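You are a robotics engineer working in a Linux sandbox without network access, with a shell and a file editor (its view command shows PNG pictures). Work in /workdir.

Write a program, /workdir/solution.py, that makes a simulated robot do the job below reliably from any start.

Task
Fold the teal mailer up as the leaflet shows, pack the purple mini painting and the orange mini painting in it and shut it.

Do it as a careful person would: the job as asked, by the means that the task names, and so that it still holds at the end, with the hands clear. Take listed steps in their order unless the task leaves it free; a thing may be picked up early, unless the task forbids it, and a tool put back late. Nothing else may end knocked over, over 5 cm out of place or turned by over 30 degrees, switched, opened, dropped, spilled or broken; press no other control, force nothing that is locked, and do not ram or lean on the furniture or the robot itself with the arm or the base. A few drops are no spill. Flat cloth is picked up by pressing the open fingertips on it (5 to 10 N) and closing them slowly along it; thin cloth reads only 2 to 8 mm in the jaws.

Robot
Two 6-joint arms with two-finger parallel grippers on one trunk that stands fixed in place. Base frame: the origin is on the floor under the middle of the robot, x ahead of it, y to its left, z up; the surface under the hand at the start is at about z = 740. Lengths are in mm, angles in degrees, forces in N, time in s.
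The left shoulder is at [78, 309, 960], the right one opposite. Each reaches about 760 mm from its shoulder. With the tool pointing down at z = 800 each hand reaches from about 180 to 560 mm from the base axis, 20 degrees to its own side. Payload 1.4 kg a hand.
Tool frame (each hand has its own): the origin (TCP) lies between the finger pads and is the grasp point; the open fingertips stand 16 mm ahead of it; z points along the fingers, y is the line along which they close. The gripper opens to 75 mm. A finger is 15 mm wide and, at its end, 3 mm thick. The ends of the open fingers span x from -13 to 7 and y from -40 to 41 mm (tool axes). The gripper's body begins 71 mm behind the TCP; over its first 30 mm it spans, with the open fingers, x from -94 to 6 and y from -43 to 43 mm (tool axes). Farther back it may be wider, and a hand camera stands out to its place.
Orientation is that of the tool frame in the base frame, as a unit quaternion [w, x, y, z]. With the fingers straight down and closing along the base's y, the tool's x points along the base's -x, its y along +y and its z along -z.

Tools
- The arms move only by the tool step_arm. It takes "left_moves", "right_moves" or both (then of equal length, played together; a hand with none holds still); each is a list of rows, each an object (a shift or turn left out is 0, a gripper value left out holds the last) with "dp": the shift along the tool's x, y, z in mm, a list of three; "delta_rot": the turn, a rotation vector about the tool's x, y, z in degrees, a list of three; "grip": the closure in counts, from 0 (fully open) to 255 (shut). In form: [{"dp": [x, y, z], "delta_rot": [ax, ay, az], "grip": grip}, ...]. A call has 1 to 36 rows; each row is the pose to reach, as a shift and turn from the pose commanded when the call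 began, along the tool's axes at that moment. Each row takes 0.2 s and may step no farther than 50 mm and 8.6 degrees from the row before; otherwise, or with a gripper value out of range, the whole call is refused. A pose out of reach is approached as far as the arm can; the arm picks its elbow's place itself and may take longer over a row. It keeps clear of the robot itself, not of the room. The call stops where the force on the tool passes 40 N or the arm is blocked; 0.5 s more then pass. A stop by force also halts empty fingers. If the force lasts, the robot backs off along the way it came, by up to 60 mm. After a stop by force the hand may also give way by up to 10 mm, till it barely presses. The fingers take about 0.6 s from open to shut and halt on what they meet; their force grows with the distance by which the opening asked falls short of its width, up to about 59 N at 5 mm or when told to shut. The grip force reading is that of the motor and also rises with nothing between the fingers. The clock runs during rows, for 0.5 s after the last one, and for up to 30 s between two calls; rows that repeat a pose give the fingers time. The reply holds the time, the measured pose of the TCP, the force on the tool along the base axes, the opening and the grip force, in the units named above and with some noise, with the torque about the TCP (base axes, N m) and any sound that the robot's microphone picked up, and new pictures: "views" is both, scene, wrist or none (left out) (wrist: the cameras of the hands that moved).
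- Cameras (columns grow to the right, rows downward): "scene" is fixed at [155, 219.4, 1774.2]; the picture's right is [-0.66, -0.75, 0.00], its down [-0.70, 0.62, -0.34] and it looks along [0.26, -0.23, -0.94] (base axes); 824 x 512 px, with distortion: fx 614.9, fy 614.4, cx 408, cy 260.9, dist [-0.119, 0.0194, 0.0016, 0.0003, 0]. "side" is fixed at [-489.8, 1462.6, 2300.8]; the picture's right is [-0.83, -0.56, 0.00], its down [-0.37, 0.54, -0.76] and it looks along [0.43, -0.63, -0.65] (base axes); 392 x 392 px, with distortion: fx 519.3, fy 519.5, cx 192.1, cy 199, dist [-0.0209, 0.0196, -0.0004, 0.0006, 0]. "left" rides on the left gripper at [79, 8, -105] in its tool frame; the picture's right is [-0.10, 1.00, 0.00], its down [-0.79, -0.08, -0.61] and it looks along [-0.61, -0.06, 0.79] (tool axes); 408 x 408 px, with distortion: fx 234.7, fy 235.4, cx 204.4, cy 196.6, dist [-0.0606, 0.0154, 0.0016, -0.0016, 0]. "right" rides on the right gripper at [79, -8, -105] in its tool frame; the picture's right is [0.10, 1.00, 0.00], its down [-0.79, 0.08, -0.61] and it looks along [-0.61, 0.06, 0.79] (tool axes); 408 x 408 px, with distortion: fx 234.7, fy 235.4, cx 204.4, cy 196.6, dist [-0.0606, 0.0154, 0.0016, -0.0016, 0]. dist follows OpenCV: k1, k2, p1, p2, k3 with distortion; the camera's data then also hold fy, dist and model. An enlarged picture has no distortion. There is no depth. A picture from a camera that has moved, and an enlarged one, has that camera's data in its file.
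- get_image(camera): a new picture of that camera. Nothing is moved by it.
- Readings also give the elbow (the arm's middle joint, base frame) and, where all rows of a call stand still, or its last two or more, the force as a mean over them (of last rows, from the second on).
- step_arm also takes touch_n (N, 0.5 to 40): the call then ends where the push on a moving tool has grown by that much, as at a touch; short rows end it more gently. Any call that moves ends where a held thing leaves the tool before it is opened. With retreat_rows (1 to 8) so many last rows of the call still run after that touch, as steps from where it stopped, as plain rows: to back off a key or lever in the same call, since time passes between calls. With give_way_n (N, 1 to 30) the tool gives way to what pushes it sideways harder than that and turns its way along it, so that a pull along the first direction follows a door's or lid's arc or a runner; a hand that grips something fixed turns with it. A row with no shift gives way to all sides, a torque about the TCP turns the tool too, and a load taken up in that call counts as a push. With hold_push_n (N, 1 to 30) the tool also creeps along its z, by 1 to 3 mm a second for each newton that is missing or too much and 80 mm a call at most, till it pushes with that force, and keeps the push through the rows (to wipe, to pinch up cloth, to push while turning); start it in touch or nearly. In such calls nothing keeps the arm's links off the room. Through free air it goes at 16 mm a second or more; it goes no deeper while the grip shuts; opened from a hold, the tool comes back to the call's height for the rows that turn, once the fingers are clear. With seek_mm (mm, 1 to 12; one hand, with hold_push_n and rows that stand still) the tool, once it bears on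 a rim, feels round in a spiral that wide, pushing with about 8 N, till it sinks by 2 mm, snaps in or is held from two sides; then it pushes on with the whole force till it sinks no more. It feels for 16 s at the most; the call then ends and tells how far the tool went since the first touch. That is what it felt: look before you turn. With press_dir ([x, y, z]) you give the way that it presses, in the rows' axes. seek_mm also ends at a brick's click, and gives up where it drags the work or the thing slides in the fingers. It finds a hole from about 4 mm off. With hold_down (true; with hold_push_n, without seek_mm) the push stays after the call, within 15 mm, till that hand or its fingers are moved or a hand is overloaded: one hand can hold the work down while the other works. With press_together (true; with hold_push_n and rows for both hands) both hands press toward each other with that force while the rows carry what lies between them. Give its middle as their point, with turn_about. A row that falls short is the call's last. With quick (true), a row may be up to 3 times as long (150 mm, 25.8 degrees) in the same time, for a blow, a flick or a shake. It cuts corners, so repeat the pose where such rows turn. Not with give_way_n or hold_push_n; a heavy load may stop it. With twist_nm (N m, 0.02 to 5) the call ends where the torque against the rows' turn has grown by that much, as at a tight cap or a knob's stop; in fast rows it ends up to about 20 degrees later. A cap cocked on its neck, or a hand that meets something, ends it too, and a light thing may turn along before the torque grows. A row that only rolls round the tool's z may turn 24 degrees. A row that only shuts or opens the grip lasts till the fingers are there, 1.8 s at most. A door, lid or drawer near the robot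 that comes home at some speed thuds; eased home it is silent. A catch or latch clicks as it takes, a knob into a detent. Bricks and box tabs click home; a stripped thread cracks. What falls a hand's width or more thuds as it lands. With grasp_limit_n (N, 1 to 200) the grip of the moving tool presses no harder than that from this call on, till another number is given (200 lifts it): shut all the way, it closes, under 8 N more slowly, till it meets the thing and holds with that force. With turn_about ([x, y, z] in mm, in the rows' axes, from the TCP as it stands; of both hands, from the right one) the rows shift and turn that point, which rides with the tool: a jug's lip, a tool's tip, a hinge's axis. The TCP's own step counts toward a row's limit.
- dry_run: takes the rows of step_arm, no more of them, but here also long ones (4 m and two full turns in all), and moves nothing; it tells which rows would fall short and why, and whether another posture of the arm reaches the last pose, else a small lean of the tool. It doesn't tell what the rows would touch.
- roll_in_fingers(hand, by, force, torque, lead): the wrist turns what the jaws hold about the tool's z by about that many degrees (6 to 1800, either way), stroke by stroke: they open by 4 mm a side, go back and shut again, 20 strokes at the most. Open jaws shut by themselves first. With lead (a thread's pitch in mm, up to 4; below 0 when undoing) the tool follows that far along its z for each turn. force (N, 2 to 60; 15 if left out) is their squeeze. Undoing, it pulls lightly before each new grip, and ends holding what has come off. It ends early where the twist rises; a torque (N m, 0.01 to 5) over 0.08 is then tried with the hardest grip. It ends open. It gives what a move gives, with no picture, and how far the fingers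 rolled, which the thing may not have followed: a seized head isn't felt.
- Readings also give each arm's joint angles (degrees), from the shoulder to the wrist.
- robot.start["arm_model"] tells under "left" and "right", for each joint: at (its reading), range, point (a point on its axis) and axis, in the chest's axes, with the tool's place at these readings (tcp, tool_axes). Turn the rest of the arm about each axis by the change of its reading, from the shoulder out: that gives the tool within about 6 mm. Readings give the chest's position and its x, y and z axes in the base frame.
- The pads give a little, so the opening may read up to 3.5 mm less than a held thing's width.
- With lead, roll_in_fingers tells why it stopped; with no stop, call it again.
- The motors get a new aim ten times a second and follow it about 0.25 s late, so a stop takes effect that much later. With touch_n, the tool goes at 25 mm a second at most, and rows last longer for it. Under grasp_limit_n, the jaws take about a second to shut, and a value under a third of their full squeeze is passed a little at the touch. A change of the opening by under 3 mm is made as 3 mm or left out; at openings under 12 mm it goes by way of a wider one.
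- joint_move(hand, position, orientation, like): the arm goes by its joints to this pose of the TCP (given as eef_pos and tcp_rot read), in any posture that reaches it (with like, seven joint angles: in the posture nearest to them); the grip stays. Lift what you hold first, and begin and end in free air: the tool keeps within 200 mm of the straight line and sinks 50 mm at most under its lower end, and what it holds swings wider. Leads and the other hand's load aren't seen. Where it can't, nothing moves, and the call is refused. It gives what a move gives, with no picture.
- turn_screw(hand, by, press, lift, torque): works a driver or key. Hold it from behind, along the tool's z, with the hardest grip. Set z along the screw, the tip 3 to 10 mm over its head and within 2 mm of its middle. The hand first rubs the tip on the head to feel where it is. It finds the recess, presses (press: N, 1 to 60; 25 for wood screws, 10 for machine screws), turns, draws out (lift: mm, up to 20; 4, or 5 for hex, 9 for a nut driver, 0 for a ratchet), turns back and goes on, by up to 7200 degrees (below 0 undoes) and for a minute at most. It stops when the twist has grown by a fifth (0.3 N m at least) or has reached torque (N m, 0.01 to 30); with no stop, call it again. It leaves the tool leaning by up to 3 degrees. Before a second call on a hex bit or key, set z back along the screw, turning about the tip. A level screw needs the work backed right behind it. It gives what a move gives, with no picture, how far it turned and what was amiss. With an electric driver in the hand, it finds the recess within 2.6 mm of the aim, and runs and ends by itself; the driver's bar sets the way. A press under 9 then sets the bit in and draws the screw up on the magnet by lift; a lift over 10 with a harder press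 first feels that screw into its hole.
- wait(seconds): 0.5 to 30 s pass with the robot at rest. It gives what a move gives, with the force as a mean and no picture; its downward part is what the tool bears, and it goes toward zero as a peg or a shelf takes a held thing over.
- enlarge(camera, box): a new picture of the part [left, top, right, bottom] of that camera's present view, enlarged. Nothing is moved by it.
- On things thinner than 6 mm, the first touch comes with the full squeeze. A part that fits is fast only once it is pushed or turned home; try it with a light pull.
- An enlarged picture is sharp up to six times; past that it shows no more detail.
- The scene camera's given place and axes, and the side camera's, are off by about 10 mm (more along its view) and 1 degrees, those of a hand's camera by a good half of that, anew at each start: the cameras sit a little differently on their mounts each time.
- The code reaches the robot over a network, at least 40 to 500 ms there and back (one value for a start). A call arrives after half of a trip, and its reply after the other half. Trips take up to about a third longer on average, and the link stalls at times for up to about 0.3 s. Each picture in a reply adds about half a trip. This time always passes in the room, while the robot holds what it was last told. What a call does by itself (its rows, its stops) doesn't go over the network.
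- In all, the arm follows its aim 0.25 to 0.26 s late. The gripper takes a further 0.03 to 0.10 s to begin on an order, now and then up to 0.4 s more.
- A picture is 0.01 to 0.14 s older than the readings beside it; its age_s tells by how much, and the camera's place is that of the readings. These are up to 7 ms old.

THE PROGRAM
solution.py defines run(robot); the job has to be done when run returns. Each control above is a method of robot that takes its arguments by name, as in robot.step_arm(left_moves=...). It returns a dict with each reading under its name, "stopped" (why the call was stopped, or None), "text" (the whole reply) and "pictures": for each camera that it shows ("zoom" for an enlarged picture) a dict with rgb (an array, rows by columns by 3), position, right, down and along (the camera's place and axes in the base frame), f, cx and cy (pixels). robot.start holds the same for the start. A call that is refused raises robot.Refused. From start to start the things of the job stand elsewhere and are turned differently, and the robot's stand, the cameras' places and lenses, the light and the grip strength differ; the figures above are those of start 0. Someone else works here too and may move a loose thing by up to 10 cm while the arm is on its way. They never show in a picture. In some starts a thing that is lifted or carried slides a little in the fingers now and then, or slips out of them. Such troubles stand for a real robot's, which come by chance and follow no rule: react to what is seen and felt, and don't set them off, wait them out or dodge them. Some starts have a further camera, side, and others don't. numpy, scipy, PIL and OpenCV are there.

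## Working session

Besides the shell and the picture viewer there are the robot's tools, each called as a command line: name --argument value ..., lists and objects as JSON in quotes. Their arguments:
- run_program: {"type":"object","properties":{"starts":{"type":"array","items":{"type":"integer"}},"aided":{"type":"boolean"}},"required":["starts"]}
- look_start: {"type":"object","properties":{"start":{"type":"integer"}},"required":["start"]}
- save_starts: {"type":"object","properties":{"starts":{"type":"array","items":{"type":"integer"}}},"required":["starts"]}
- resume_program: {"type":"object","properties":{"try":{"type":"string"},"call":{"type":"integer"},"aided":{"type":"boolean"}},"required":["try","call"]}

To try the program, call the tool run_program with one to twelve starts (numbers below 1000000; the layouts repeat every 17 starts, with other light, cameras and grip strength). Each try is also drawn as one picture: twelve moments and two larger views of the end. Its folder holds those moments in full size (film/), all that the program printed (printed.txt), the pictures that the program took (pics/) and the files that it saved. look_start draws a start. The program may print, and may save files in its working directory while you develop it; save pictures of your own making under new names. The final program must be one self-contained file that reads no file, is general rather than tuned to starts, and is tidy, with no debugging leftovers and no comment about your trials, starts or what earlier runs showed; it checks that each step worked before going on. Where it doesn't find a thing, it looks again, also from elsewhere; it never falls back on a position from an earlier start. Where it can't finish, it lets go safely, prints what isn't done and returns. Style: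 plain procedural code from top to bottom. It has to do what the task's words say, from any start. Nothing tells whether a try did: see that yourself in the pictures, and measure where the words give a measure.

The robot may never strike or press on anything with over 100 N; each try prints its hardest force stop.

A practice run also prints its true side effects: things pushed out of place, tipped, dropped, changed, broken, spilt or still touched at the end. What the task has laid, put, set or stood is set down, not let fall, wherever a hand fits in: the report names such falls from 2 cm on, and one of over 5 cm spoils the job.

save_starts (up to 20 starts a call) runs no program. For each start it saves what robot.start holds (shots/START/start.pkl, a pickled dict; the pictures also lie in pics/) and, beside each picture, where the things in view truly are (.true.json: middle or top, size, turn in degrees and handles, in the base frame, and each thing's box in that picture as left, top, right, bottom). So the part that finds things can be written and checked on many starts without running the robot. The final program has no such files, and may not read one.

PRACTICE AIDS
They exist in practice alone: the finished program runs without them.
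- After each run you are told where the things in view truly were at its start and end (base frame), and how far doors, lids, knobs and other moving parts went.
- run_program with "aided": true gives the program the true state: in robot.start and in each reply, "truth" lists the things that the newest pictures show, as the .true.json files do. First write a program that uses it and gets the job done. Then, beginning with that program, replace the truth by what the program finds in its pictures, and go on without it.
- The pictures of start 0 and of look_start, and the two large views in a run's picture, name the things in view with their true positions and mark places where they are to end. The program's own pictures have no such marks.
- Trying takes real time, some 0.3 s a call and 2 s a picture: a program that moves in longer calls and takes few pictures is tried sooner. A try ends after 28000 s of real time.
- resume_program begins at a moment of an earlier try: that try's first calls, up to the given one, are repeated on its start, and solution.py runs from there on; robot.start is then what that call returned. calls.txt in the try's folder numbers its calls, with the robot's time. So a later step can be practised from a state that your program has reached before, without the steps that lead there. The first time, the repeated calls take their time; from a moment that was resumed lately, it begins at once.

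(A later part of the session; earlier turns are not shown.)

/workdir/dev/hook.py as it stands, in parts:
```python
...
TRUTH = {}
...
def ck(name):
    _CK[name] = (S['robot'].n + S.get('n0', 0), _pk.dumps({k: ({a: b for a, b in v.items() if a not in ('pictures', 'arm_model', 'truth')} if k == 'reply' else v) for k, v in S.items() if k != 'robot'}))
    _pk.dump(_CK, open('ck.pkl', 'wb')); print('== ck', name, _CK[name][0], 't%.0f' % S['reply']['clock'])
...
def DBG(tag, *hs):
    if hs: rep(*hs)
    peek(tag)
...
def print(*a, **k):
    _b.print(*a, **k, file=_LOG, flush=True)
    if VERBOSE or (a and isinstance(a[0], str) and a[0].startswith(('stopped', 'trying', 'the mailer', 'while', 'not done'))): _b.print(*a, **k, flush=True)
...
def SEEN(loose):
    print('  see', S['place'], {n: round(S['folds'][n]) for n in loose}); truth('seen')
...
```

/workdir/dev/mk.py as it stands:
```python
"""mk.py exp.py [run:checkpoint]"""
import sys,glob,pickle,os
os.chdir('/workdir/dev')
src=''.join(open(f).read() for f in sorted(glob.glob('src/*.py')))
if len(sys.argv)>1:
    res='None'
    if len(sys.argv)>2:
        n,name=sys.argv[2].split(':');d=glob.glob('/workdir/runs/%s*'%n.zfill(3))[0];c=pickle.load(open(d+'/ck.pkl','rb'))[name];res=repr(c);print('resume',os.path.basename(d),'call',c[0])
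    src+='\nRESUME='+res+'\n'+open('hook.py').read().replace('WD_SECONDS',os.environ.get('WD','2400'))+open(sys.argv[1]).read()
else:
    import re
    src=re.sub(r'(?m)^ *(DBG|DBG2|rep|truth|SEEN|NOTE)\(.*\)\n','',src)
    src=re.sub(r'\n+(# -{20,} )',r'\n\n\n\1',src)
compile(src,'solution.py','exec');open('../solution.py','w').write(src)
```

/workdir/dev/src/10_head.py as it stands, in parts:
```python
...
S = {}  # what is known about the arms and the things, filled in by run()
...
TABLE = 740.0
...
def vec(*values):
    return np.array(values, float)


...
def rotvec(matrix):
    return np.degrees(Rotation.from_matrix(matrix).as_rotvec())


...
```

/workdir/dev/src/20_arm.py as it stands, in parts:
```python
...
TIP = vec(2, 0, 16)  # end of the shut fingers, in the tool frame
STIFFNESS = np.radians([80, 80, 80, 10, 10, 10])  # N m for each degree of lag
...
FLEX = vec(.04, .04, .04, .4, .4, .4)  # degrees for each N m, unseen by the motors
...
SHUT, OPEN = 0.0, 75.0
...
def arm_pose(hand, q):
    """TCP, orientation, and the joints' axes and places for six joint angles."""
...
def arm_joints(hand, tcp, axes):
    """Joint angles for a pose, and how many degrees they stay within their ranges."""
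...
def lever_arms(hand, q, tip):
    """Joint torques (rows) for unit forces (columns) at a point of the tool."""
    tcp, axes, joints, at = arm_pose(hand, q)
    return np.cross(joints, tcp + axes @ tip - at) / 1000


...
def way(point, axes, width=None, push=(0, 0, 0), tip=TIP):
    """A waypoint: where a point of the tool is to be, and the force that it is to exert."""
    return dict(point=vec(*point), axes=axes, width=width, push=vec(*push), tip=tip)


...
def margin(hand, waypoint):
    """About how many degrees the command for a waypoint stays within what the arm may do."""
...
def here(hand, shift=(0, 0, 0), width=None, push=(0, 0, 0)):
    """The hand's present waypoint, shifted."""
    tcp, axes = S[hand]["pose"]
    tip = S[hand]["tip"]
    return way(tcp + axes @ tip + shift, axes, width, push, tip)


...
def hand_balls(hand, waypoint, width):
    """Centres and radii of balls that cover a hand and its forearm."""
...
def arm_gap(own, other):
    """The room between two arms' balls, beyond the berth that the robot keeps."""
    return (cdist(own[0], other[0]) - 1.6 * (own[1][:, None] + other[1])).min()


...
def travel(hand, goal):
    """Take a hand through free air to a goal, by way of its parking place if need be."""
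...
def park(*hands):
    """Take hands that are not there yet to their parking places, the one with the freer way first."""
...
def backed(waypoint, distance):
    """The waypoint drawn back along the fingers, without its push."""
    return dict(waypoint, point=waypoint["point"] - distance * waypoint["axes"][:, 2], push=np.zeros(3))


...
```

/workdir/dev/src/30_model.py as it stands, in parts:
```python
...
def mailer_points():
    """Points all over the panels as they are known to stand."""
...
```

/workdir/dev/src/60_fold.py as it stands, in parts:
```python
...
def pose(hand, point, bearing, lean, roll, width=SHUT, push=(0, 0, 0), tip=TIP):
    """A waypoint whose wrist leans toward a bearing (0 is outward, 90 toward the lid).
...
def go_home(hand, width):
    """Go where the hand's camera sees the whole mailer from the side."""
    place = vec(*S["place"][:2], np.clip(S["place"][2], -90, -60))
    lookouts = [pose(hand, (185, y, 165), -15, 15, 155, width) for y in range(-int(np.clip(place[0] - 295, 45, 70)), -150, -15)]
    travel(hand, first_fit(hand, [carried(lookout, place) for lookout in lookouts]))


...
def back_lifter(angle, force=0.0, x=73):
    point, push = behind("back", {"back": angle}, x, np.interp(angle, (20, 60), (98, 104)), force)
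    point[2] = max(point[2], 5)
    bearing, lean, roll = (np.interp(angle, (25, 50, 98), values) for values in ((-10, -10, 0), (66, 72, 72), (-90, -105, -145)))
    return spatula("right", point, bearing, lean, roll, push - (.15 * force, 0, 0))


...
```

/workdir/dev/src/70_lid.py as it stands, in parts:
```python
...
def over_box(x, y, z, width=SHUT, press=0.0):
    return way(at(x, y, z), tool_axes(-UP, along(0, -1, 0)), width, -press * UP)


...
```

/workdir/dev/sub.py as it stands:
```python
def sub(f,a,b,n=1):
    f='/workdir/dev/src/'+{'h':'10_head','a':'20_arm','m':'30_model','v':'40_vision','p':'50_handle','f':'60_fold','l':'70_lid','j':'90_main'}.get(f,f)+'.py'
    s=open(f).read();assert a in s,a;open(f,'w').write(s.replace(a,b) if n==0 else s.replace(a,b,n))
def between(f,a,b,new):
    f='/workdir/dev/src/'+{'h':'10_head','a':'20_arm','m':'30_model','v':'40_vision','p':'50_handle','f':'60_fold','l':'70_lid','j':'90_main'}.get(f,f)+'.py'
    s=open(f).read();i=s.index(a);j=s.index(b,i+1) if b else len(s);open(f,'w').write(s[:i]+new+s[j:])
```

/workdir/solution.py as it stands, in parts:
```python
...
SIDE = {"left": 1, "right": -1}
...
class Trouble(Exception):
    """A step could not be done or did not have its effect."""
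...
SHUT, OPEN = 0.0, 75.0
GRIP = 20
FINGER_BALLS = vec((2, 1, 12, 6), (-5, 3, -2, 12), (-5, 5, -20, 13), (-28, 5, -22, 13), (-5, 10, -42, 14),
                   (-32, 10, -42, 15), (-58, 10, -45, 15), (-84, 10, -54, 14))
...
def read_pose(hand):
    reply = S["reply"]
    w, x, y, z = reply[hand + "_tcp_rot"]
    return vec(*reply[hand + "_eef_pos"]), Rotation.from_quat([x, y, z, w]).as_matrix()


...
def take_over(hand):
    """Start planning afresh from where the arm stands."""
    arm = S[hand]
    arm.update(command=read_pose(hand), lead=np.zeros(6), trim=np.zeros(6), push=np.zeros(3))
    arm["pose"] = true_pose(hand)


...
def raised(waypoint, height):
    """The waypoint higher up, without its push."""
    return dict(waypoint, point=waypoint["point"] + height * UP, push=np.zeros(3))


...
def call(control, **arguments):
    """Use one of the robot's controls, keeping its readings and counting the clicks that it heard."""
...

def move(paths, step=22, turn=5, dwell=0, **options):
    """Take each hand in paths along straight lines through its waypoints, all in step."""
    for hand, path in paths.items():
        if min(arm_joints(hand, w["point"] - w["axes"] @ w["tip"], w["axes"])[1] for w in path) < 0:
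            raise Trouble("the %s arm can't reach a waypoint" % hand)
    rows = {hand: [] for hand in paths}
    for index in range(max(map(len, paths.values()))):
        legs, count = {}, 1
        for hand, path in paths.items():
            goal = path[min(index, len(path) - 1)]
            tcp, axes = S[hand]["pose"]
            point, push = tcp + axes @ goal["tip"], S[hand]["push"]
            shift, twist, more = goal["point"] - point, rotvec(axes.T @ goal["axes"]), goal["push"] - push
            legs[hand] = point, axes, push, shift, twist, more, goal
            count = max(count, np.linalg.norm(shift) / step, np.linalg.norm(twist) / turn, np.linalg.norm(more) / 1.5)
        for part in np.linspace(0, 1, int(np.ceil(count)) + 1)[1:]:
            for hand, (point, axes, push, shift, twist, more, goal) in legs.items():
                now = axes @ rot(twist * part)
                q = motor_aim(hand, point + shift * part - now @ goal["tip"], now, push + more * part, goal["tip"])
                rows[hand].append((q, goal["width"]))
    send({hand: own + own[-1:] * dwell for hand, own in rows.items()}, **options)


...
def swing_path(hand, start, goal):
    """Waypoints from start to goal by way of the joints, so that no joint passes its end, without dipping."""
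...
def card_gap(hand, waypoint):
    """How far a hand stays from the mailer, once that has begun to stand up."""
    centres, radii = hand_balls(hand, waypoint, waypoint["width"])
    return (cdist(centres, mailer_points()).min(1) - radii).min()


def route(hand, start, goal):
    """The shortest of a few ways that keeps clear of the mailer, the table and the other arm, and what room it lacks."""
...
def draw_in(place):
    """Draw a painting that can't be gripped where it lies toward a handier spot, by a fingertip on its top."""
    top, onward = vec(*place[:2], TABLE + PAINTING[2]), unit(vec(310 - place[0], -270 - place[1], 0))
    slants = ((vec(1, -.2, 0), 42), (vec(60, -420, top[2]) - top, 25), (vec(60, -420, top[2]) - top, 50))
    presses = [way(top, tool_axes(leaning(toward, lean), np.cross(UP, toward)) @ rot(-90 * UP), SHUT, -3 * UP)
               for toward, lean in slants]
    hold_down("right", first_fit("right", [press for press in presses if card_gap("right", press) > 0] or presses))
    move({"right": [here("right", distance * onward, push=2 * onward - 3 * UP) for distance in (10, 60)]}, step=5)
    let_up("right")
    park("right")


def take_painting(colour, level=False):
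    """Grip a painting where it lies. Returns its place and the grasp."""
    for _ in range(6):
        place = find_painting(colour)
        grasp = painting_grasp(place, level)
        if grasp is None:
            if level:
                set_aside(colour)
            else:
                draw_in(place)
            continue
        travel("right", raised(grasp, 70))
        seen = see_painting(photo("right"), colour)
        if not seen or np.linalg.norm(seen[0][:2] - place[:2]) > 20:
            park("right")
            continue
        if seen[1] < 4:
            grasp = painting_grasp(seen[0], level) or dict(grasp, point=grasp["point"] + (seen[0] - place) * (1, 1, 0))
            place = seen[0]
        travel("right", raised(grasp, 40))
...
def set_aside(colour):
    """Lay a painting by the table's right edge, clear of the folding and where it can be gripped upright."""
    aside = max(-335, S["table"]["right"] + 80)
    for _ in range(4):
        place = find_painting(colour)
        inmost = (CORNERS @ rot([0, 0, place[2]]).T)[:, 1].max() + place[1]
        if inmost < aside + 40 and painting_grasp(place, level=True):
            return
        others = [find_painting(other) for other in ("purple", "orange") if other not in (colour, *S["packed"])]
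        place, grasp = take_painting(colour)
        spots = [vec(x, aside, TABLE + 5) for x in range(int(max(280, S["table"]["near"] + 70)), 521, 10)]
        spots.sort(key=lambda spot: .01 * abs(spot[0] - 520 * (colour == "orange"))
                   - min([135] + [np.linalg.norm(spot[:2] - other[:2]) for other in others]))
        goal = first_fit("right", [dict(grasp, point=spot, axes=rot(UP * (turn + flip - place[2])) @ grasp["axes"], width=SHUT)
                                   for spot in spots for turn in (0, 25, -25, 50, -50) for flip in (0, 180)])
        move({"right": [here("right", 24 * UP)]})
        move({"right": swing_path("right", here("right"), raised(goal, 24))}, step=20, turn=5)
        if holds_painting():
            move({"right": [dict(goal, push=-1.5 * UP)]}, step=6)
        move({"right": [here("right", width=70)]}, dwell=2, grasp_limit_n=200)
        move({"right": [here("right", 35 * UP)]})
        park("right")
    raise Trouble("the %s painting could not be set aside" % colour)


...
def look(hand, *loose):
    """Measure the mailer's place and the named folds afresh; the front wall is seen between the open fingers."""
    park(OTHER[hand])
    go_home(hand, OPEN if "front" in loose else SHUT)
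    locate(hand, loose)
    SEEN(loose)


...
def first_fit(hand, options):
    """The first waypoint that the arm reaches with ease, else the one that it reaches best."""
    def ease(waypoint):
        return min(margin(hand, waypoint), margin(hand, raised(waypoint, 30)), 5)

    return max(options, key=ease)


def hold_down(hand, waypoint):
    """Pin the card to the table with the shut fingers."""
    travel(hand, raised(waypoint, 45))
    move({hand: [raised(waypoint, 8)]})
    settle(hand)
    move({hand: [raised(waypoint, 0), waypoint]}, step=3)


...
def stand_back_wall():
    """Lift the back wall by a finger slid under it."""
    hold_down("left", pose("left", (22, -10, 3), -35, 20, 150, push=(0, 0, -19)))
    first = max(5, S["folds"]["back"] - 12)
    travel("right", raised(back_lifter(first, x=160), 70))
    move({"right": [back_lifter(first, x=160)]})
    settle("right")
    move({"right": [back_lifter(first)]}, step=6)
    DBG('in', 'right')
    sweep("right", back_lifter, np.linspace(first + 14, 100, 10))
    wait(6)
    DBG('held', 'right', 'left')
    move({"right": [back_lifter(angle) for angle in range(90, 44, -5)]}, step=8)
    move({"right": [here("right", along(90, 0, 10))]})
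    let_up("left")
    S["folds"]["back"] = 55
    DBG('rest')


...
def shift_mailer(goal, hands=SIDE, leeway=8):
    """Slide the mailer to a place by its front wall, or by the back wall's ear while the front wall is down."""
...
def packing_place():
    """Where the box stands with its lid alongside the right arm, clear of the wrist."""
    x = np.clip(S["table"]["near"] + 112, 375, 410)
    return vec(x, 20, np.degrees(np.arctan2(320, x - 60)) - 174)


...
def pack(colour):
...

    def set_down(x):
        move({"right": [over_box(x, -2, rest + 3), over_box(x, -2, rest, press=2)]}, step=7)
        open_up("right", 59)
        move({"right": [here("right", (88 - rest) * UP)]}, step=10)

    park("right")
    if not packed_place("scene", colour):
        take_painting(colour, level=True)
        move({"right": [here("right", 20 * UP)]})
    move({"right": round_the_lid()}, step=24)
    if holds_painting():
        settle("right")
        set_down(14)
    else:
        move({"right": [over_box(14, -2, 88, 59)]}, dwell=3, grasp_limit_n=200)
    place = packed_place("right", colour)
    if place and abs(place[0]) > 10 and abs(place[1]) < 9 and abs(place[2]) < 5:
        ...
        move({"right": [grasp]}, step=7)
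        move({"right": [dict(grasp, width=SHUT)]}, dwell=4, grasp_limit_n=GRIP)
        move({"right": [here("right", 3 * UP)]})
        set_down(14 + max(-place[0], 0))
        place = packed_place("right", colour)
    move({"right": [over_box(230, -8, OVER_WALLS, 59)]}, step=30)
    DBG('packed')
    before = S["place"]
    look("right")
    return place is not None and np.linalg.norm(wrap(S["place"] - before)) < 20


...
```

View /workdir/runs/101_start84/film.png

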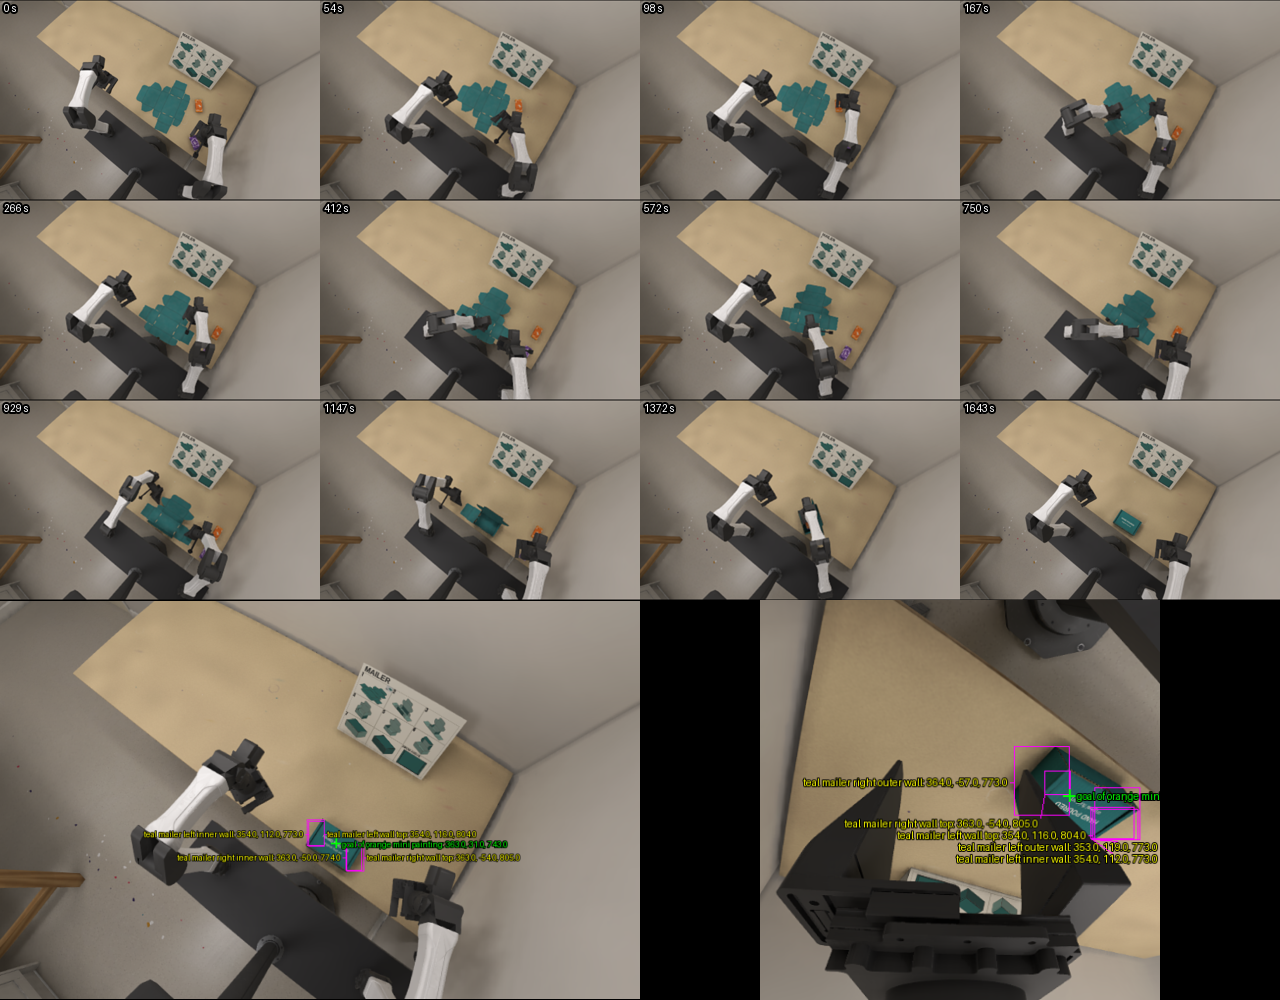

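```bash
cd /workdir/dev; cat > /tmp/t.py <<'EOF'
import glob,pickle,numpy as np
exec(''.join(open(f).read() for f in sorted(glob.glob('/workdir/dev/src/*.py'))))
np.set_printoptions(precision=1,suppress=True,linewidth=200)
NOTE=DBG=SEEN=lambda *a:None
def load(run,ck): S.update(pickle.loads(pickle.load(open('/workdir/runs/%s/ck.pkl'%run,'rb'))[ck][1]))
load('101_start74','s13')
def send(rows,**o):
    for h,own in rows.items():
        P=[S[h]['command']]+[arm_pose(h,q)[:2] for q,_ in own];S[h]['command']=P[-1]
        st=vec(*[(np.linalg.norm(b[0]-a[0]),np.linalg.norm(rotvec(a[1].T@b[1]))) for a,b in zip(P,P[1:])]);print(h,len(own),st[:3].ravel(),st.max(0))
park('right');go_home('left',SHUT);S['place']=vec(367.3,19.4,-89);park('left');travel('right',backed(pose("right", (30, -57, 44), 0, 46, -180, 32), 45))
load('101_start84','s3')
def cmd(h,w):
    q=arm_joints(h,w['point']-w['axes']@w['tip'],w['axes'])[0];load_=lever_arms(h,q,w['tip'])@w['push'];q=q+load_*(1/STIFFNESS+FLEX)
    t,a=arm_pose(h,q)[:2];return way(t+a@TIP,a,w['width'])
for place in ((350,46,-85),(356,39,-86),(355,20,-90),(345,0,-90)):
    S['place']=vec(*place)
    for L in (((22,-10,3),-35,20,150),((35,-10,3),-35,20,150),((35,-5,3),-25,25,150),((45,0,3),-25,25,150),((35,0,3),-10,28,150),((35,0,3),-10,28,175)):
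        l=pose('left',*L,push=(0,0,-19));lb=hand_balls('left',cmd('left',l),SHUT)
        S['folds']={'back':100};c,r=hand_balls('left',l,SHUT);P=mailer_points();P=P[P[:,2]>TABLE+8]
        print(place,L,round(margin('left',l)),'card',round((cdist(c,P).min(1)-r).min()),[round(arm_gap(lb,hand_balls('right',cmd('right',back_lifter(a,f)),OPEN))) for a,f in ((50,4),(67,5),(75,5.5),(85,5.5),(100,5.5))])
EOF
python3 /tmp/t.py; for s in 099_start67 101_start84 101_start70 101_start73; do grep -o "^\[[12][0-9]:F.*\]" ../runs/$s/log.txt | head -1 | cut -c1-330; done
```

```text
right 16 [13.6  6.5  7.6  5.   7.4  4.8] [13.6  6.5]
left 14 [16.8  7.6  9.   5.4  9.3  5.4] [16.8  7.6]
left 14 [17.7  7.9 10.8  5.4 10.4  5.4] [17.7  7.9]
right 21 [ 0.   0.  22.7  6.2 14.9  4.1] [22.7  6.2]
(350, 46, -85) ((22, -10, 3), -35, 20, 150) 24 card -22 [17, -8, -14, -11, 2]
(350, 46, -85) ((35, -10, 3), -35, 20, 150) 23 card -23 [25, 3, -2, 2, 15]
(350, 46, -85) ((35, -5, 3), -25, 25, 150) 18 card -24 [43, 23, 20, 24, 38]
(350, 46, -85) ((45, 0, 3), -25, 25, 150) 19 card -30 [47, 31, 29, 34, 48]
(350, 46, -85) ((35, 0, 3), -10, 28, 150) 15 card -34 [50, 37, 37, 42, 57]
(350, 46, -85) ((35, 0, 3), -10, 28, 175) 27 card -27 [38, 32, 34, 43, 57]
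(356, 39, -86) ((22, -10, 3), -35, 20, 150) 25 card -22 [17, -9, -14, -11, 2]
(356, 39, -86) ((35, -10, 3), -35, 20, 150) 25 card -23 [25, 2, -2, 2, 15]
(356, 39, -86) ((35, -5, 3), -25, 25, 150) 20 card -24 [42, 23, 20, 23, 37]
(356, 39, -86) ((45, 0, 3), -25, 25, 150) 21 card -30 [47, 31, 29, 34, 48]
(356, 39, -86) ((35, 0, 3), -10, 28, 150) 17 card -34 [50, 36, 37, 42, 57]
(356, 39, -86) ((35, 0, 3), -10, 28, 175) 29 card -27 [38, 31, 34, 43, 57]
(355, 20, -90) ((22, -10, 3), -35, 20, 150) 25 card -24 [17, -8, -14, -10, 3]
(355, 20, -90) ((35, -10, 3), -35, 20, 150) 24 card -25 [25, 3, -1, 3, 17]
(355, 20, -90) ((35, -5, 3), -25, 25, 150) 20 card -26 [42, 24, 21, 25, 38]
(355, 20, -90) ((45, 0, 3), -25, 25, 150) 21 card -31 [47, 31, 31, 35, 49]
(355, 20, -90) ((35, 0, 3), -10, 28, 150) 18 card -35 [50, 37, 38, 43, 58]
(355, 20, -90) ((35, 0, 3), -10, 28, 175) 31 card -25 [38, 32, 35, 44, 58]
(345, 0, -90) ((22, -10, 3), -35, 20, 150) 22 card -21 [17, -9, -15, -13, 0]
(345, 0, -90) ((35, -10, 3), -35, 20, 150) 22 card -22 [25, 2, -3, 0, 14]
(345, 0, -90) ((35, -5, 3), -25, 25, 150) 17 card -23 [42, 23, 20, 22, 35]
(345, 0, -90) ((45, 0, 3), -25, 25, 150) 18 card -29 [47, 30, 29, 33, 46]
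(345, 0, -90) ((35, 0, 3), -10, 28, 150) 15 card -34 [50, 36, 36, 41, 55]
(345, 0, -90) ((35, 0, 3), -10, 28, 175) 28 card -28 [38, 31, 34, 42, 59]
[26:F1.6 e2,-3,-6][34:F2.4 e2,-3,-9][34:F2.9 e2,-4,-7][42:F3.4 e1,-4,-9][51:F4.0 e1,-4,-10][59:F4.6 e3,-2,-11][67:F5.1 e5,-1,-10][75:F5.4 e8,0,-9]
[26:F1.6 e1,-5,-7][34:F2.3 e2,-4,-9][34:F2.9 e1,-5,-8][42:F3.5 e2,-5,-10][51:F4.1 e1,-4,-11][59:F4.9 e3,-2,-12][59:F5.5 e3,-4,-12][67:F6.0 e5,-2,-11][75:F6.3 e6,-1,-11]
[26:F1.5 e2,-2,-5][34:F2.3 e2,-2,-8][34:F3.0 e2,-3,-8][34:F3.5 e2,-3,-7][42:F4.1 e2,-4,-8][51:F4.7 e2,-3,-9][59:F5.1 e2,-4,-10][67:F5.2 e5,-3,-8][75:F5.3 e6,-2,-8][84:F5.3 e7,-2,-7][92:F5.3 e7,-1,-7][100:F5.6 e7,3,-6]   t479 r [80.2 55.6 43.4] e[ 7.2  2.4 -5.8] o75.0/0.2 l [-25.  -10.9   3.8] e[-3.  -0.9  0.8]
[25:F1.7 e1,-4,-7][33:F2.4 e1,-5,-9][33:F3.1 e2,-5,-9][42:F3.7 e1,-5,-9][50:F4.4 e3,-4,-11][58:F4.9 e4,-4,-11][67:F5.3 e6,-3,-11][75:F5.7 e8,-1,-10][83:F6.0 e9,1,-9][92:F6.2 e9,1,-8][100:F6.4 e9,2,-8]   t380 r [82.2 54.8 41.1] e[ 9.2  1.6 -8.1] o74.9/0.2 l [-23.1 -14.1   4. ] e[-1.1 -4.1  1. ]
```

```bash
cd /workdir/dev; rm -f ../solution.py; python3 - <<'EOF'
from sub import *
between('a','def send(','def move(','''def short_steps(rows):
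    """The rows, with more put in wherever two lie too far apart for the robot."""
    def length(hand, first, second):
        (start, start_axes), (end, end_axes) = arm_pose(hand, first)[:2], arm_pose(hand, second)[:2]
        return max(np.linalg.norm(end - start) / 47, np.linalg.norm(rotvec(start_axes.T @ end_axes)) / 8.3)

    dense = {hand: [(arm_joints(hand, *S[hand]["command"])[0], None)] for hand in rows}
    for stage in zip(*rows.values()):
        count = 1 + int(max(length(hand, dense[hand][-1][0], q) for hand, (q, _) in zip(rows, stage)))
        for hand, (q, width) in zip(rows, stage):
            dense[hand] += [(between, None) for between in np.linspace(dense[hand][-1][0], q, count + 1)[1:-1]] + [(q, width)]
    return {hand: own[1:] for hand, own in dense.items()}


def robot_rows(hand, rows):
    """Rows as step_arm takes them, relative to the present command, which the last one then replaces."""
    start, start_axes = S[hand]["command"]
    moves = []
    for q, width in rows:
        tcp, axes = S[hand]["command"] = arm_pose(hand, q)[:2]
        moves.append(dict(dp=(start_axes.T @ (tcp - start)).tolist(), delta_rot=rotvec(start_axes.T @ axes).tolist()))
        if width is not None:
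            moves[-1]["grip"] = int(np.clip(round(255 * (1 - width / OPEN)), 0, 255))
    return moves


def send(rows, **options):
    """Play lists of (joint command, opening), one for each hand that moves.

    Whatever comes away from a finger pad, even loose card, ends a call early and resets both hands'
    commands; the resting hand then gets its command again and the remaining rows are played.
    """
    for _ in range(max(map(len, rows.values())) // 30 + 8):
        rows = short_steps(rows)
        moves = {hand + "_moves": robot_rows(hand, own[:MOST_ROWS]) for hand, own in rows.items()}
        reply = call("step_arm", **moves, **options)
        if reply["stopped"] and "left the tool" in reply["text"]:
            row = max(map(int, re.findall(r"stopped in row (\\d+)", reply["text"])), default=MOST_ROWS)
            rows = {hand: own[np.clip(row, 1, len(own)) - 1:] for hand, own in rows.items()}
            resting = {hand: [(arm_joints(hand, *S[hand]["command"])[0], None)] for hand in SIDE if hand not in rows}
            for hand in SIDE:
                S[hand]["command"] = read_pose(hand)
            if resting:
                send(resting)
        elif reply["stopped"] or "out of reach" in reply["text"]:
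            for hand in SIDE if reply["stopped"] else rows:
                take_over(hand)
            raise Trouble("a move was cut short: %s" % (reply["stopped"] or "out of reach"))
        else:
            rows = {hand: own[MOST_ROWS:] for hand, own in rows.items()}
            if not any(rows.values()):
                return
    raise Trouble("a move was cut short again and again")


''')
sub('a','GRIP = 20\n','GRIP = 20  # the usual squeeze\nMOST_ROWS = 33\n')
EOF
cat > /tmp/t2.py <<'EOF'
exec(open('/tmp/t.py').read().split("load('101_start74'")[0])
load('101_start84','s3')
exec('def cmd'+open('/tmp/t.py').read().split('def cmd')[1].split('for place')[0])
for place in ((350,46,-85),(345,0,-92)):
    S['place']=vec(*place)
    for L in (((22,-10,3),-35,20,150),((24,-10,3),-25,25,150),((24,-10,3),-25,27,160),((24,-10,3),-20,27,165),((26,-10,3),-28,26,160)):
        l=pose('left',*L,push=(0,0,-19));lb=hand_balls('left',cmd('left',l),SHUT);g=[]
        for a in (70,85,100):
            S['folds']={'back':a};c,r=hand_balls('left',l,SHUT);P=mailer_points();P=P[P[:,2]>TABLE+8];g.append(round((cdist(c,P).min(1)-r).min()))
        print(place,L,round(margin('left',l)),'card',g,[round(arm_gap(lb,hand_balls('right',cmd('right',back_lifter(a,f)),OPEN))) for a,f in ((50,4),(67,5),(75,6),(85,6),(100,6))])
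EOF
python3 /tmp/t2.py
```

```text
(350, 46, -85) ((22, -10, 3), -35, 20, 150) 24 card [59, 33, -22] [17, -8, -15, -11, 2]
(350, 46, -85) ((24, -10, 3), -25, 25, 150) 17 card [60, 38, -17] [39, 16, 10, 13, 26]
(350, 46, -85) ((24, -10, 3), -25, 27, 160) 20 card [59, 33, -23] [40, 20, 16, 19, 34]
(350, 46, -85) ((24, -10, 3), -20, 27, 165) 22 card [58, 24, -31] [37, 20, 17, 22, 37]
(350, 46, -85) ((26, -10, 3), -28, 26, 160) 21 card [59, 33, -23] [38, 18, 13, 17, 31]
(345, 0, -92) ((22, -10, 3), -35, 20, 150) 22 card [59, 32, -23] [17, -9, -15, -12, 3]
(345, 0, -92) ((24, -10, 3), -25, 25, 150) 16 card [60, 36, -19] [38, 16, 11, 13, 26]
(345, 0, -92) ((24, -10, 3), -25, 27, 160) 20 card [59, 31, -24] [39, 20, 16, 20, 33]
(345, 0, -92) ((24, -10, 3), -20, 27, 165) 22 card [58, 23, -32] [36, 19, 18, 22, 38]
(345, 0, -92) ((26, -10, 3), -28, 26, 160) 21 card [59, 31, -24] [37, 17, 13, 17, 31]
```

```bash
cd /workdir/dev; rm -f ../solution.py; python3 - <<'EOF'
from sub import *
sub('f','pose("left", (22, -10, 3), -35, 20, 150, push=(0, 0, -19))','pose("left", (24, -10, 3), -25, 25, 150, push=(0, 0, -19))')
EOF
cd ../runs; for d in 08[0-9]_* 099_* 101_*; do [ -f $d/log.txt ] && awk -v d=$d '/== ck s/{s=substr($3,2)+1} /left the tool/{if(s==1||s==2||s==11||s==12) print d, "step", s, substr($0,1,40)}' $d/log.txt; done; sed -n '/== ck s11/,/== ck s12/p' 101_start84/log.txt | sed -E 's/ (LBE|LFE|RBE|RFE|LIW|LOW|RIW|ROW|LWTp|RWTp)=[0-9]+//g' | cut -c1-150; grep -h "packed_place right" 101_*/log.txt | tr -d '\n' | sed 's/  packed_place right//g'
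```

```text
088_start26 step 1   >> stopped in row 12 (right hand): the
099_start64 step 11   >> stopped in row 11 (right hand): the
099_start67 step 2   >> stopped in row 3 (right hand): the 
== ck s11 738 t1296
===== packing the purple painting real 1474 cpu 53 
  see [ 383.4   20.9 -128.7] {}
  T1297 seen box [378.0, 31.0, 741.0] -127.0 0 BW=90 FW=90
  packed_place scene [199.1 319.  -48.5   7.9]
  packed_place right [-1.1 -3.6  1.8  1.1]
  T1381 packed box [378.0, 31.0, 741.0] -127.0 0 BW=90 FW=90
  see [ 383.3   21.1 -128.7] {}
  T1384 seen box [378.0, 31.0, 741.0] -127.0 0 BW=90 FW=90
== ck s12 798 t1384
 [2.8 0.7 0.5 2.2] [-1.4 -3.5  1.1  1. ] [-0.2 -2.6 -0.4  2.7] [-1.5 -3.6  1.8  2.7] [-1.4 -2.1 -1.1  2.5] [-0.8 -6.9  1.9  1.1] [ 2.3 -1.6 -0.2  2.4] [-0.1 -2.3  0.8  2.4] [-2.6 -4.9  1.2  2.6] [-4.  -5.2  2.1  1.8] [-1.5 -1.6  0.6  2. ] [-1.2 -4.6  3.1  1.8] [-0.3 -0.7 -0.2  1.7] [ 0.6 -4.8  1.9  1.2] [ 0.9 -1.4  0.5  2.2] [-1.1 -3.6  1.8  1.1]
```

```bash
cd /workdir/dev; cat > x2.py <<'EOF'
VERBOSE=True;LAST=12;DROP=115
_rtl=round_the_lid;_n=[0]
def round_the_lid():
    p=_rtl();_n[0]+=1
    if _n[0]==1:
        move({'right':p[:-1]+[over_box(DROP,-4,100)]},step=24);move({'right':[here('right',width=60)]},dwell=1);move({'right':[here('right',width=SHUT)]},dwell=3);DBG('dropped');return p[-1:]
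    return p
_di=draw_in
def draw_in(p): print('draw_in',p);_di(p);DBG('drawn')
_sa=set_aside
def set_aside(c): print('set_aside',c);_sa(c);DBG('aside')
def truth(tag=''): print('  T',round(S['reply']['clock']),tag,*[(n[:6],TRUTH[n]['centre'],TRUTH[n].get('yaw'),TRUTH[n].get('tilt')) for n in ('teal mailer','orange mini painting') if n in TRUTH])
EOF
python3 mk.py x2.py 099_start69:s11
```

```text
resume 099_start69 call 663
```

resume_program --try "099_start69" --call 663 --aided true

```text
start 69: the program ran to its end; ended at 1634 s after 335 calls; force stops 0; side effects: none; picture: runs/102_start69/film.png
truly, at the start (base frame, mm): teal mailer middle [335.0, 201.0, 741.0], turned -132.0 degrees; purple mini painting middle [255.0, -224.0, 749.0], turned 115.0 degrees; teal mailer inside top [338.0, 198.0, 743.0], turned -132.0 degrees; orange mini painting middle [385.0, -144.0, 749.0], turned 16.0 degrees; teal mailer right outer wall middle [254.0, 112.0, 741.0], turned to -0.0 degrees (shut 90.0, open 0.0); teal mailer right wall top middle [230.0, 86.0, 741.0], turned to 0.0 degrees (shut 90.0, open 0.0); teal mailer right front ear middle [197.0, 178.0, 741.0], turned to -0.0 degrees (shut 90.0, open 0.0); teal mailer right back ear middle [325.0, 61.0, 741.0], turned to 0.0 degrees (shut 90.0, open 0.0); teal mailer front wall middle [270.0, 260.0, 741.0], turned to 0.0 degrees (shut 90.0, open 0.0); teal mailer back wall middle [400.0, 141.0, 741.0], turned to -0.0 degrees (shut 90.0, open 0.0); teal mailer right inner wall middle [207.0, 61.0, 741.0], turned to 0.0 degrees (shut 90.0, open 0.0); teal mailer left outer wall middle [416.0, 289.0, 741.0], turned to -0.0 degrees (shut 90.0, open 0.0); teal mailer right lid wing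 middle [396.0, 9.0, 741.0], turned to 0.0 degrees (shut 90.0, open 0.0); teal mailer lid middle [464.0, 83.0, 741.0], turned to -0.0 degrees (shut 90.0, open 0.0); teal mailer left front ear middle [345.0, 340.0, 741.0], turned to -0.0 degrees (shut 90.0, open 0.0); teal mailer left back ear middle [473.0, 224.0, 741.0], turned to 0.0 degrees (shut 90.0, open 0.0)
truly, at the end (base frame, mm): teal mailer middle [514.0, -436.0, 741.0], turned 179.0 degrees; purple mini painting middle [518.0, -408.0, 752.0], turned 179.0 degrees; teal mailer inside top [514.0, -440.0, 743.0], turned 179.0 degrees; orange mini painting middle [368.0, 19.0, 749.0], turned 52.0 degrees; teal mailer right wall top middle [429.0, -434.0, 805.0], turned to 86.2 degrees (shut 90.0, open 0.0); teal mailer right lid wing middle [413.0, -495.0, 860.0], turned to -11.3 degrees (shut 90.0, open 0.0); teal mailer right outer wall middle [426.0, -434.0, 773.0], turned to 89.6 degrees (shut 90.0, open 0.0); teal mailer right inner wall middle [433.0, -434.0, 774.0], turned to 93.1 degrees (shut 90.0, open 0.0); teal mailer tuck flap middle [513.0, -493.0, 942.0], turned to -0.7 degrees (shut 90.0, open 0.0); teal mailer front wall middle [516.0, -380.0, 773.0], turned to 91.1 degrees (shut 90.0, open 0.0); teal mailer lid middle [513.0, -493.0, 859.0], turned to 0.0 degrees (shut 90.0, open 0.0); teal mailer back wall middle [513.0, -493.0, 773.0], turned to 90.0 degrees (shut 90.0, open 0.0); teal mailer left wall top middle [599.0, -438.0, 804.0], turned to 90.6 degrees (shut 90.0, open 0.0); teal mailer left inner wall middle [596.0, -438.0, 773.0], turned to 88.8 degrees (shut 90.0, open 0.0); teal mailer left outer wall middle [603.0, -438.0, 773.0], turned to 89.6 degrees (shut 90.0, open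 0.0); teal mailer left lid wing middle [613.0, -495.0, 860.0], turned to 0.4 degrees (shut 90.0, open 0.0)
truly, parts that move: teal mailer right outer wall turns from 90 (shut) to 0 (open) degrees: -0 at the start, -0 to 89.7 on the way, 89.6 at the end; teal mailer right wall top turns from 90 (shut) to 0 (open) degrees: 0 at the start, 0 to 87.9 on the way, 86.2 at the end; teal mailer right front ear turns from 90 (shut) to 0 (open) degrees: -0 at the start, -0 to 89.5 on the way, 89.5 at the end; teal mailer right back ear turns from 90 (shut) to 0 (open) degrees: 0 at the start, 0 to 89.5 on the way, 89.5 at the end; teal mailer front wall turns from 90 (shut) to 0 (open) degrees: 0 at the start, 0 to 91.2 on the way, 91.1 at the end; teal mailer back wall turns from 90 (shut) to 0 (open) degrees: -0 at the start, -0 to 90 on the way, 90 at the end; teal mailer right inner wall turns from 90 (shut) to 0 (open) degrees: 0 at the start, 0 to 93.1 on the way, 93.1 at the end; teal mailer left outer wall turns from 90 (shut) to 0 (open) degrees: -0 at the start, -0 to 89.6 on the way, 89.6 at the end
.0, -57.0, 788.0], 51.0, 58)
  packed_place right [122.2  -6.    8.1  16.7]
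  T 1226 packed ('teal m', [377.0, 27.0, 741.0], -129.0, 0) ('orange', [296.0, -63.0, 784.0], 51.0, 48)
  see [ 379.2   28.1 -129.5] {}
  T 1229 seen ('teal m', [377.0, 27.0, 741.0], -129.0, 0) ('orange', [296.0, -63.0, 784.0], 51.0, 48)
  packed_place scene [136.5  -7.3   7.1  17.3]
set_aside orange
  T 1273 aside ('teal m', [428.0, -11.0, 741.0], -93.0, 0) ('orange', [527.0, -331.0, 749.0], -2.0, 0)
  packed_place right [-8.  -4.7 -2.  13. ]
  T 1304 packed ('teal m', [428.0, -11.0, 741.0], -93.0, 0) ('orange', [375.0, 30.0, 814.0], 51.0, 1)
  see [430.3 -13.9 -93.6] {}
  T 1307 seen ('teal m', [428.0, -11.0, 741.0], -93.0, 0) ('orange', [375.0, 30.0, 814.0], 51.0, 1)
  see [ 376.7   23.7 -129.2] {}
  T 1330 seen ('teal m', [376.0, 26.0, 741.0], -128.0, 0) ('orange', [275.0, 74.0, 749.0], 89.0, 180)
  packed_place scene [  21.2 -105.3   35.8    4.1]
set_aside orange
  T 1363 aside ('teal m', [629.0, -166.0, 741.0], -91.0, 0) ('orange', [522.0, -326.0, 749.0], 1.0, 180)
  packed_place right [10.6 -3.6  1.4  8. ]
  T 1395 packed ('teal m', [629.0, -166.0, 741.0], -91.0, 0) ('orange', [368.0, 21.0, 749.0], 51.0, 180)
  see [ 627.  -172.8  -91.8] {}
  T 1398 seen ('teal m', [629.0, -166.0, 741.0], -91.0, 0) ('orange', [368.0, 21.0, 749.0], 51.0, 180)
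  see [ 375.5   19.5 -128.4] {}
  T 1427 seen ('teal m', [374.0, 22.0, 741.0], -128.0, 0) ('orange', [309.0, 75.0, 749.0], 52.0, 180)
  packed_place scene [ -6.3 -81.9  -2.5   4.9]
set_aside orange
draw_in [309.6  75.1  49.3]
  T 1453 drawn ('teal m', [379.0, -29.0, 741.0], -124.0, 0) ('orange', [309.0, 75.0, 749.0], 52.0, 180)
draw_in [312.1  70.2  52.9]
  T 1475 drawn ('teal m', [391.0, -77.0, 741.0], -123.0, 0) ('orange', [309.0, 75.0, 749.0], 52.0, 180)
draw_in [311.7  70.   52.8]
  T 1496 drawn ('teal m', [394.0, -84.0, 741.0], -122.0, 0) ('orange', [310.0, 19.0, 749.0], 55.0, 180)
  T 1522 aside ('teal m', [514.0, -436.0, 741.0], 179.0, 0) ('orange', [521.0, -321.0, 749.0], 1.0, 180)
  packed_place right [ 8.6 -2.9  1.   8.1]
  T 1559 packed ('teal m', [514.0, -436.0, 741.0], 179.0, 0) ('orange', [368.0, 19.0, 749.0], 52.0, 180)
trying again, as the mailer was not found
trying again, as the mailer was not found
trying again, as the mailer was not found
stopped, as the mailer was not found
not done: packing the orange painting; folding the right wing and the flap in; folding the left wing in; shutting the lid; taking the hands away
```

```bash
cd /workdir/dev; rm -f ../solution.py; python3 - <<'EOF'
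from sub import *
sub('p','''    hold_down("right", first_fit("right", [press for press in presses if card_gap("right", press) > 0] or presses))
''','''    presses = [press for press in presses if card_gap("right", press) > 0]
    if not presses:
        raise Trouble("the mailer is in the way of a painting")
    hold_down("right", first_fit("right", presses))
''')
sub('p','''    """Grip a painting where it lies. Returns its place and the grasp."""''','''    """Grip a painting where it lies. Returns its place and the grasp, or None if that is to be level and can't be."""''')
sub('p','''        if grasp is None:
            if level:
                set_aside(colour)
            else:
                draw_in(place)
            continue
''','''        if grasp is None:
            if level:
                return None
            draw_in(place)
            continue
''')
sub('p','''swing_path("right", here("right"), raised(goal, 24))''','''route("right", here("right"), raised(goal, 24))[1]''')
sub('l','''        take_painting(colour, level=True)
''','''        if not take_painting(colour, level=True):
            set_aside(colour)
            look("right")
            return False
''')
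sub('j','''    look("right")
    for _ in range(4):
        shift_mailer(packing_place()''','''    look("right")
    for _ in range(6):
        shift_mailer(packing_place()''')
EOF
python3 mk.py x2.py 099_start69:s11
```

```text
resume 099_start69 call 663
```

resume_program --try "099_start69" --call 663 --aided true

```text
start 69: the program ran to its end; ended at 1321 s after 122 calls; force stops 0; side effects: none; picture: runs/103_start69/film.png
truly, at the start (base frame, mm): teal mailer middle [335.0, 201.0, 741.0], turned -132.0 degrees; purple mini painting middle [255.0, -224.0, 749.0], turned 115.0 degrees; teal mailer inside top [338.0, 198.0, 743.0], turned -132.0 degrees; orange mini painting middle [385.0, -144.0, 749.0], turned 16.0 degrees; teal mailer right outer wall middle [254.0, 112.0, 741.0], turned to -0.0 degrees (shut 90.0, open 0.0); teal mailer right wall top middle [230.0, 86.0, 741.0], turned to 0.0 degrees (shut 90.0, open 0.0); teal mailer right front ear middle [197.0, 178.0, 741.0], turned to -0.0 degrees (shut 90.0, open 0.0); teal mailer right back ear middle [325.0, 61.0, 741.0], turned to 0.0 degrees (shut 90.0, open 0.0); teal mailer front wall middle [270.0, 260.0, 741.0], turned to 0.0 degrees (shut 90.0, open 0.0); teal mailer back wall middle [400.0, 141.0, 741.0], turned to -0.0 degrees (shut 90.0, open 0.0); teal mailer right inner wall middle [207.0, 61.0, 741.0], turned to 0.0 degrees (shut 90.0, open 0.0); teal mailer left outer wall middle [416.0, 289.0, 741.0], turned to -0.0 degrees (shut 90.0, open 0.0); teal mailer right lid wing middle [396.0, 9.0, 741.0], turned to 0.0 degrees (shut 90.0, open 0.0); teal mailer lid middle [464.0, 83.0, 741.0], turned to -0.0 degrees (shut 90.0, open 0.0); teal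 mailer left front ear middle [345.0, 340.0, 741.0], turned to -0.0 degrees (shut 90.0, open 0.0); teal mailer left back ear middle [473.0, 224.0, 741.0], turned to 0.0 degrees (shut 90.0, open 0.0)
truly, at the end (base frame, mm): teal mailer middle [377.0, 28.0, 741.0], turned -129.0 degrees; purple mini painting middle [372.0, 25.0, 752.0], turned -129.0 degrees; teal mailer inside top [380.0, 25.0, 743.0], turned -129.0 degrees; orange mini painting middle [373.0, 27.0, 770.0], turned 51.0 degrees; teal mailer right lid wing middle [360.0, -88.0, 860.0], turned to -8.2 degrees (shut 90.0, open 0.0); teal mailer right wall top middle [323.0, -38.0, 805.0], turned to 87.8 degrees (shut 90.0, open 0.0); teal mailer right outer wall middle [321.0, -41.0, 773.0], turned to 89.6 degrees (shut 90.0, open 0.0); teal mailer tuck flap middle [422.0, -9.0, 942.0], turned to -0.7 degrees (shut 90.0, open 0.0); teal mailer right inner wall middle [325.0, -35.0, 774.0], turned to 91.6 degrees (shut 90.0, open 0.0); teal mailer lid middle [421.0, -8.0, 859.0], turned to -0.2 degrees (shut 90.0, open 0.0); teal mailer back wall middle [421.0, -8.0, 773.0], turned to 89.8 degrees (shut 90.0, open 0.0); teal mailer front wall middle [333.0, 64.0, 773.0], turned to 89.4 degrees (shut 90.0, open 0.0); teal mailer left lid wing middle [484.0, 69.0, 860.0], turned to 0.4 degrees (shut 90.0, open 0.0); teal mailer left wall top middle [431.0, 94.0, 804.0], turned to 91.8 degrees (shut 90.0, open 0.0); teal mailer left inner wall middle [428.0, 91.0, 773.0], turned to 87.5 degrees (shut 90.0, open 0.0); teal mailer left outer wall middle [433.0, 96.0, 773.0], turned to 89.6 degrees (shut 90.0, open 0.0)
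truly, parts that move: teal mailer right outer wall turns from 90 (shut) to 0 (open) degrees: -0 at the start, -0 to 89.6 on the way, 89.6 at the end; teal mailer right wall top turns from 90 (shut) to 0 (open) degrees: 0 at the start, 0 to 87.9 on the way, 87.8 at the end; teal mailer right front ear turns from 90 (shut) to 0 (open) degrees: -0 at the start, -0 to -0 on the way, -0 at the end; teal mailer right back ear turns from 90 (shut) to 0 (open) degrees: 0 at the start, 0 to 0 on the way, 0 at the end; teal mailer front wall turns from 90 (shut) to 0 (open) degrees: 0 at the start, 0 to 89.4 on the way, 89.4 at the end; teal mailer back wall turns from 90 (shut) to 0 (open) degrees: -0 at the start, -0 to 89.8 on the way, 89.8 at the end; teal mailer right inner wall turns from 90 (shut) to 0 (open) degrees: 0 at the start, 0 to 91.6 on the way, 91.6 at the end; teal mailer left outer wall turns from 90 (shut) to 0 (open) degrees: -0 at the start, -0 to 89.6 on the way, 89.6 at the end
  see [ 378.3   25.3 -129.5] {}
  T 1147 seen ('teal m', [376.0, 27.0, 741.0], -129.0, 0) ('orange', [522.0, -326.0, 749.0], 1.0, 0)
  packed_place scene [180.9 332.9 -50.7   2.2]
set_aside orange
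  T 1193 aside ('teal m', [376.0, 27.0, 741.0], -129.0, 0) ('orange', [519.0, -327.0, 749.0], 0.0, 0)
  see [ 378.3   24.8 -129.5] {}
  T 1197 seen ('teal m', [376.0, 27.0, 741.0], -129.0, 0) ('orange', [519.0, -327.0, 749.0], 0.0, 0)
  packed_place scene [183.1 331.2 -50.3   2.4]
  T 1227 dropped ('teal m', [376.0, 27.0, 741.0], -129.0, 0) ('orange', [301.0, -52.0, 789.0], 51.0, 62)
  packed_place right [124.3 -11.7   8.7  12.8]
  T 1232 packed ('teal m', [377.0, 27.0, 741.0], -129.0, 0) ('orange', [291.0, -61.0, 783.0], 51.0, 46)
  see [ 379.9   27.2 -129.7] {}
  T 1235 seen ('teal m', [377.0, 27.0, 741.0], -129.0, 0) ('orange', [291.0, -61.0, 783.0], 51.0, 46)
  packed_place scene [140.5 -13.7   6.2  17.4]
set_aside orange
  T 1275 aside ('teal m', [377.0, 28.0, 741.0], -129.0, 0) ('orange', [530.0, -327.0, 749.0], 2.0, 0)
  see [ 379.    25.4 -129.7] {}
  T 1279 seen ('teal m', [377.0, 28.0, 741.0], -129.0, 0) ('orange', [530.0, -327.0, 749.0], 2.0, 0)
  packed_place scene [176.  339.9 -49.4   2.3]
  packed_place right [-0.2 -5.4  1.9  1.8]
  T 1319 packed ('teal m', [377.0, 28.0, 741.0], -129.0, 0) ('orange', [373.0, 27.0, 770.0], 51.0, 0)
  see [ 378.5   25.5 -129.7] {}
  T 1321 seen ('teal m', [377.0, 28.0, 741.0], -129.0, 0) ('orange', [373.0, 27.0, 770.0], 51.0, 0)
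== ck s12 785 t1321
===== packing the orange painting real 134 cpu 5 
the mailer is folded, packed and shut
```

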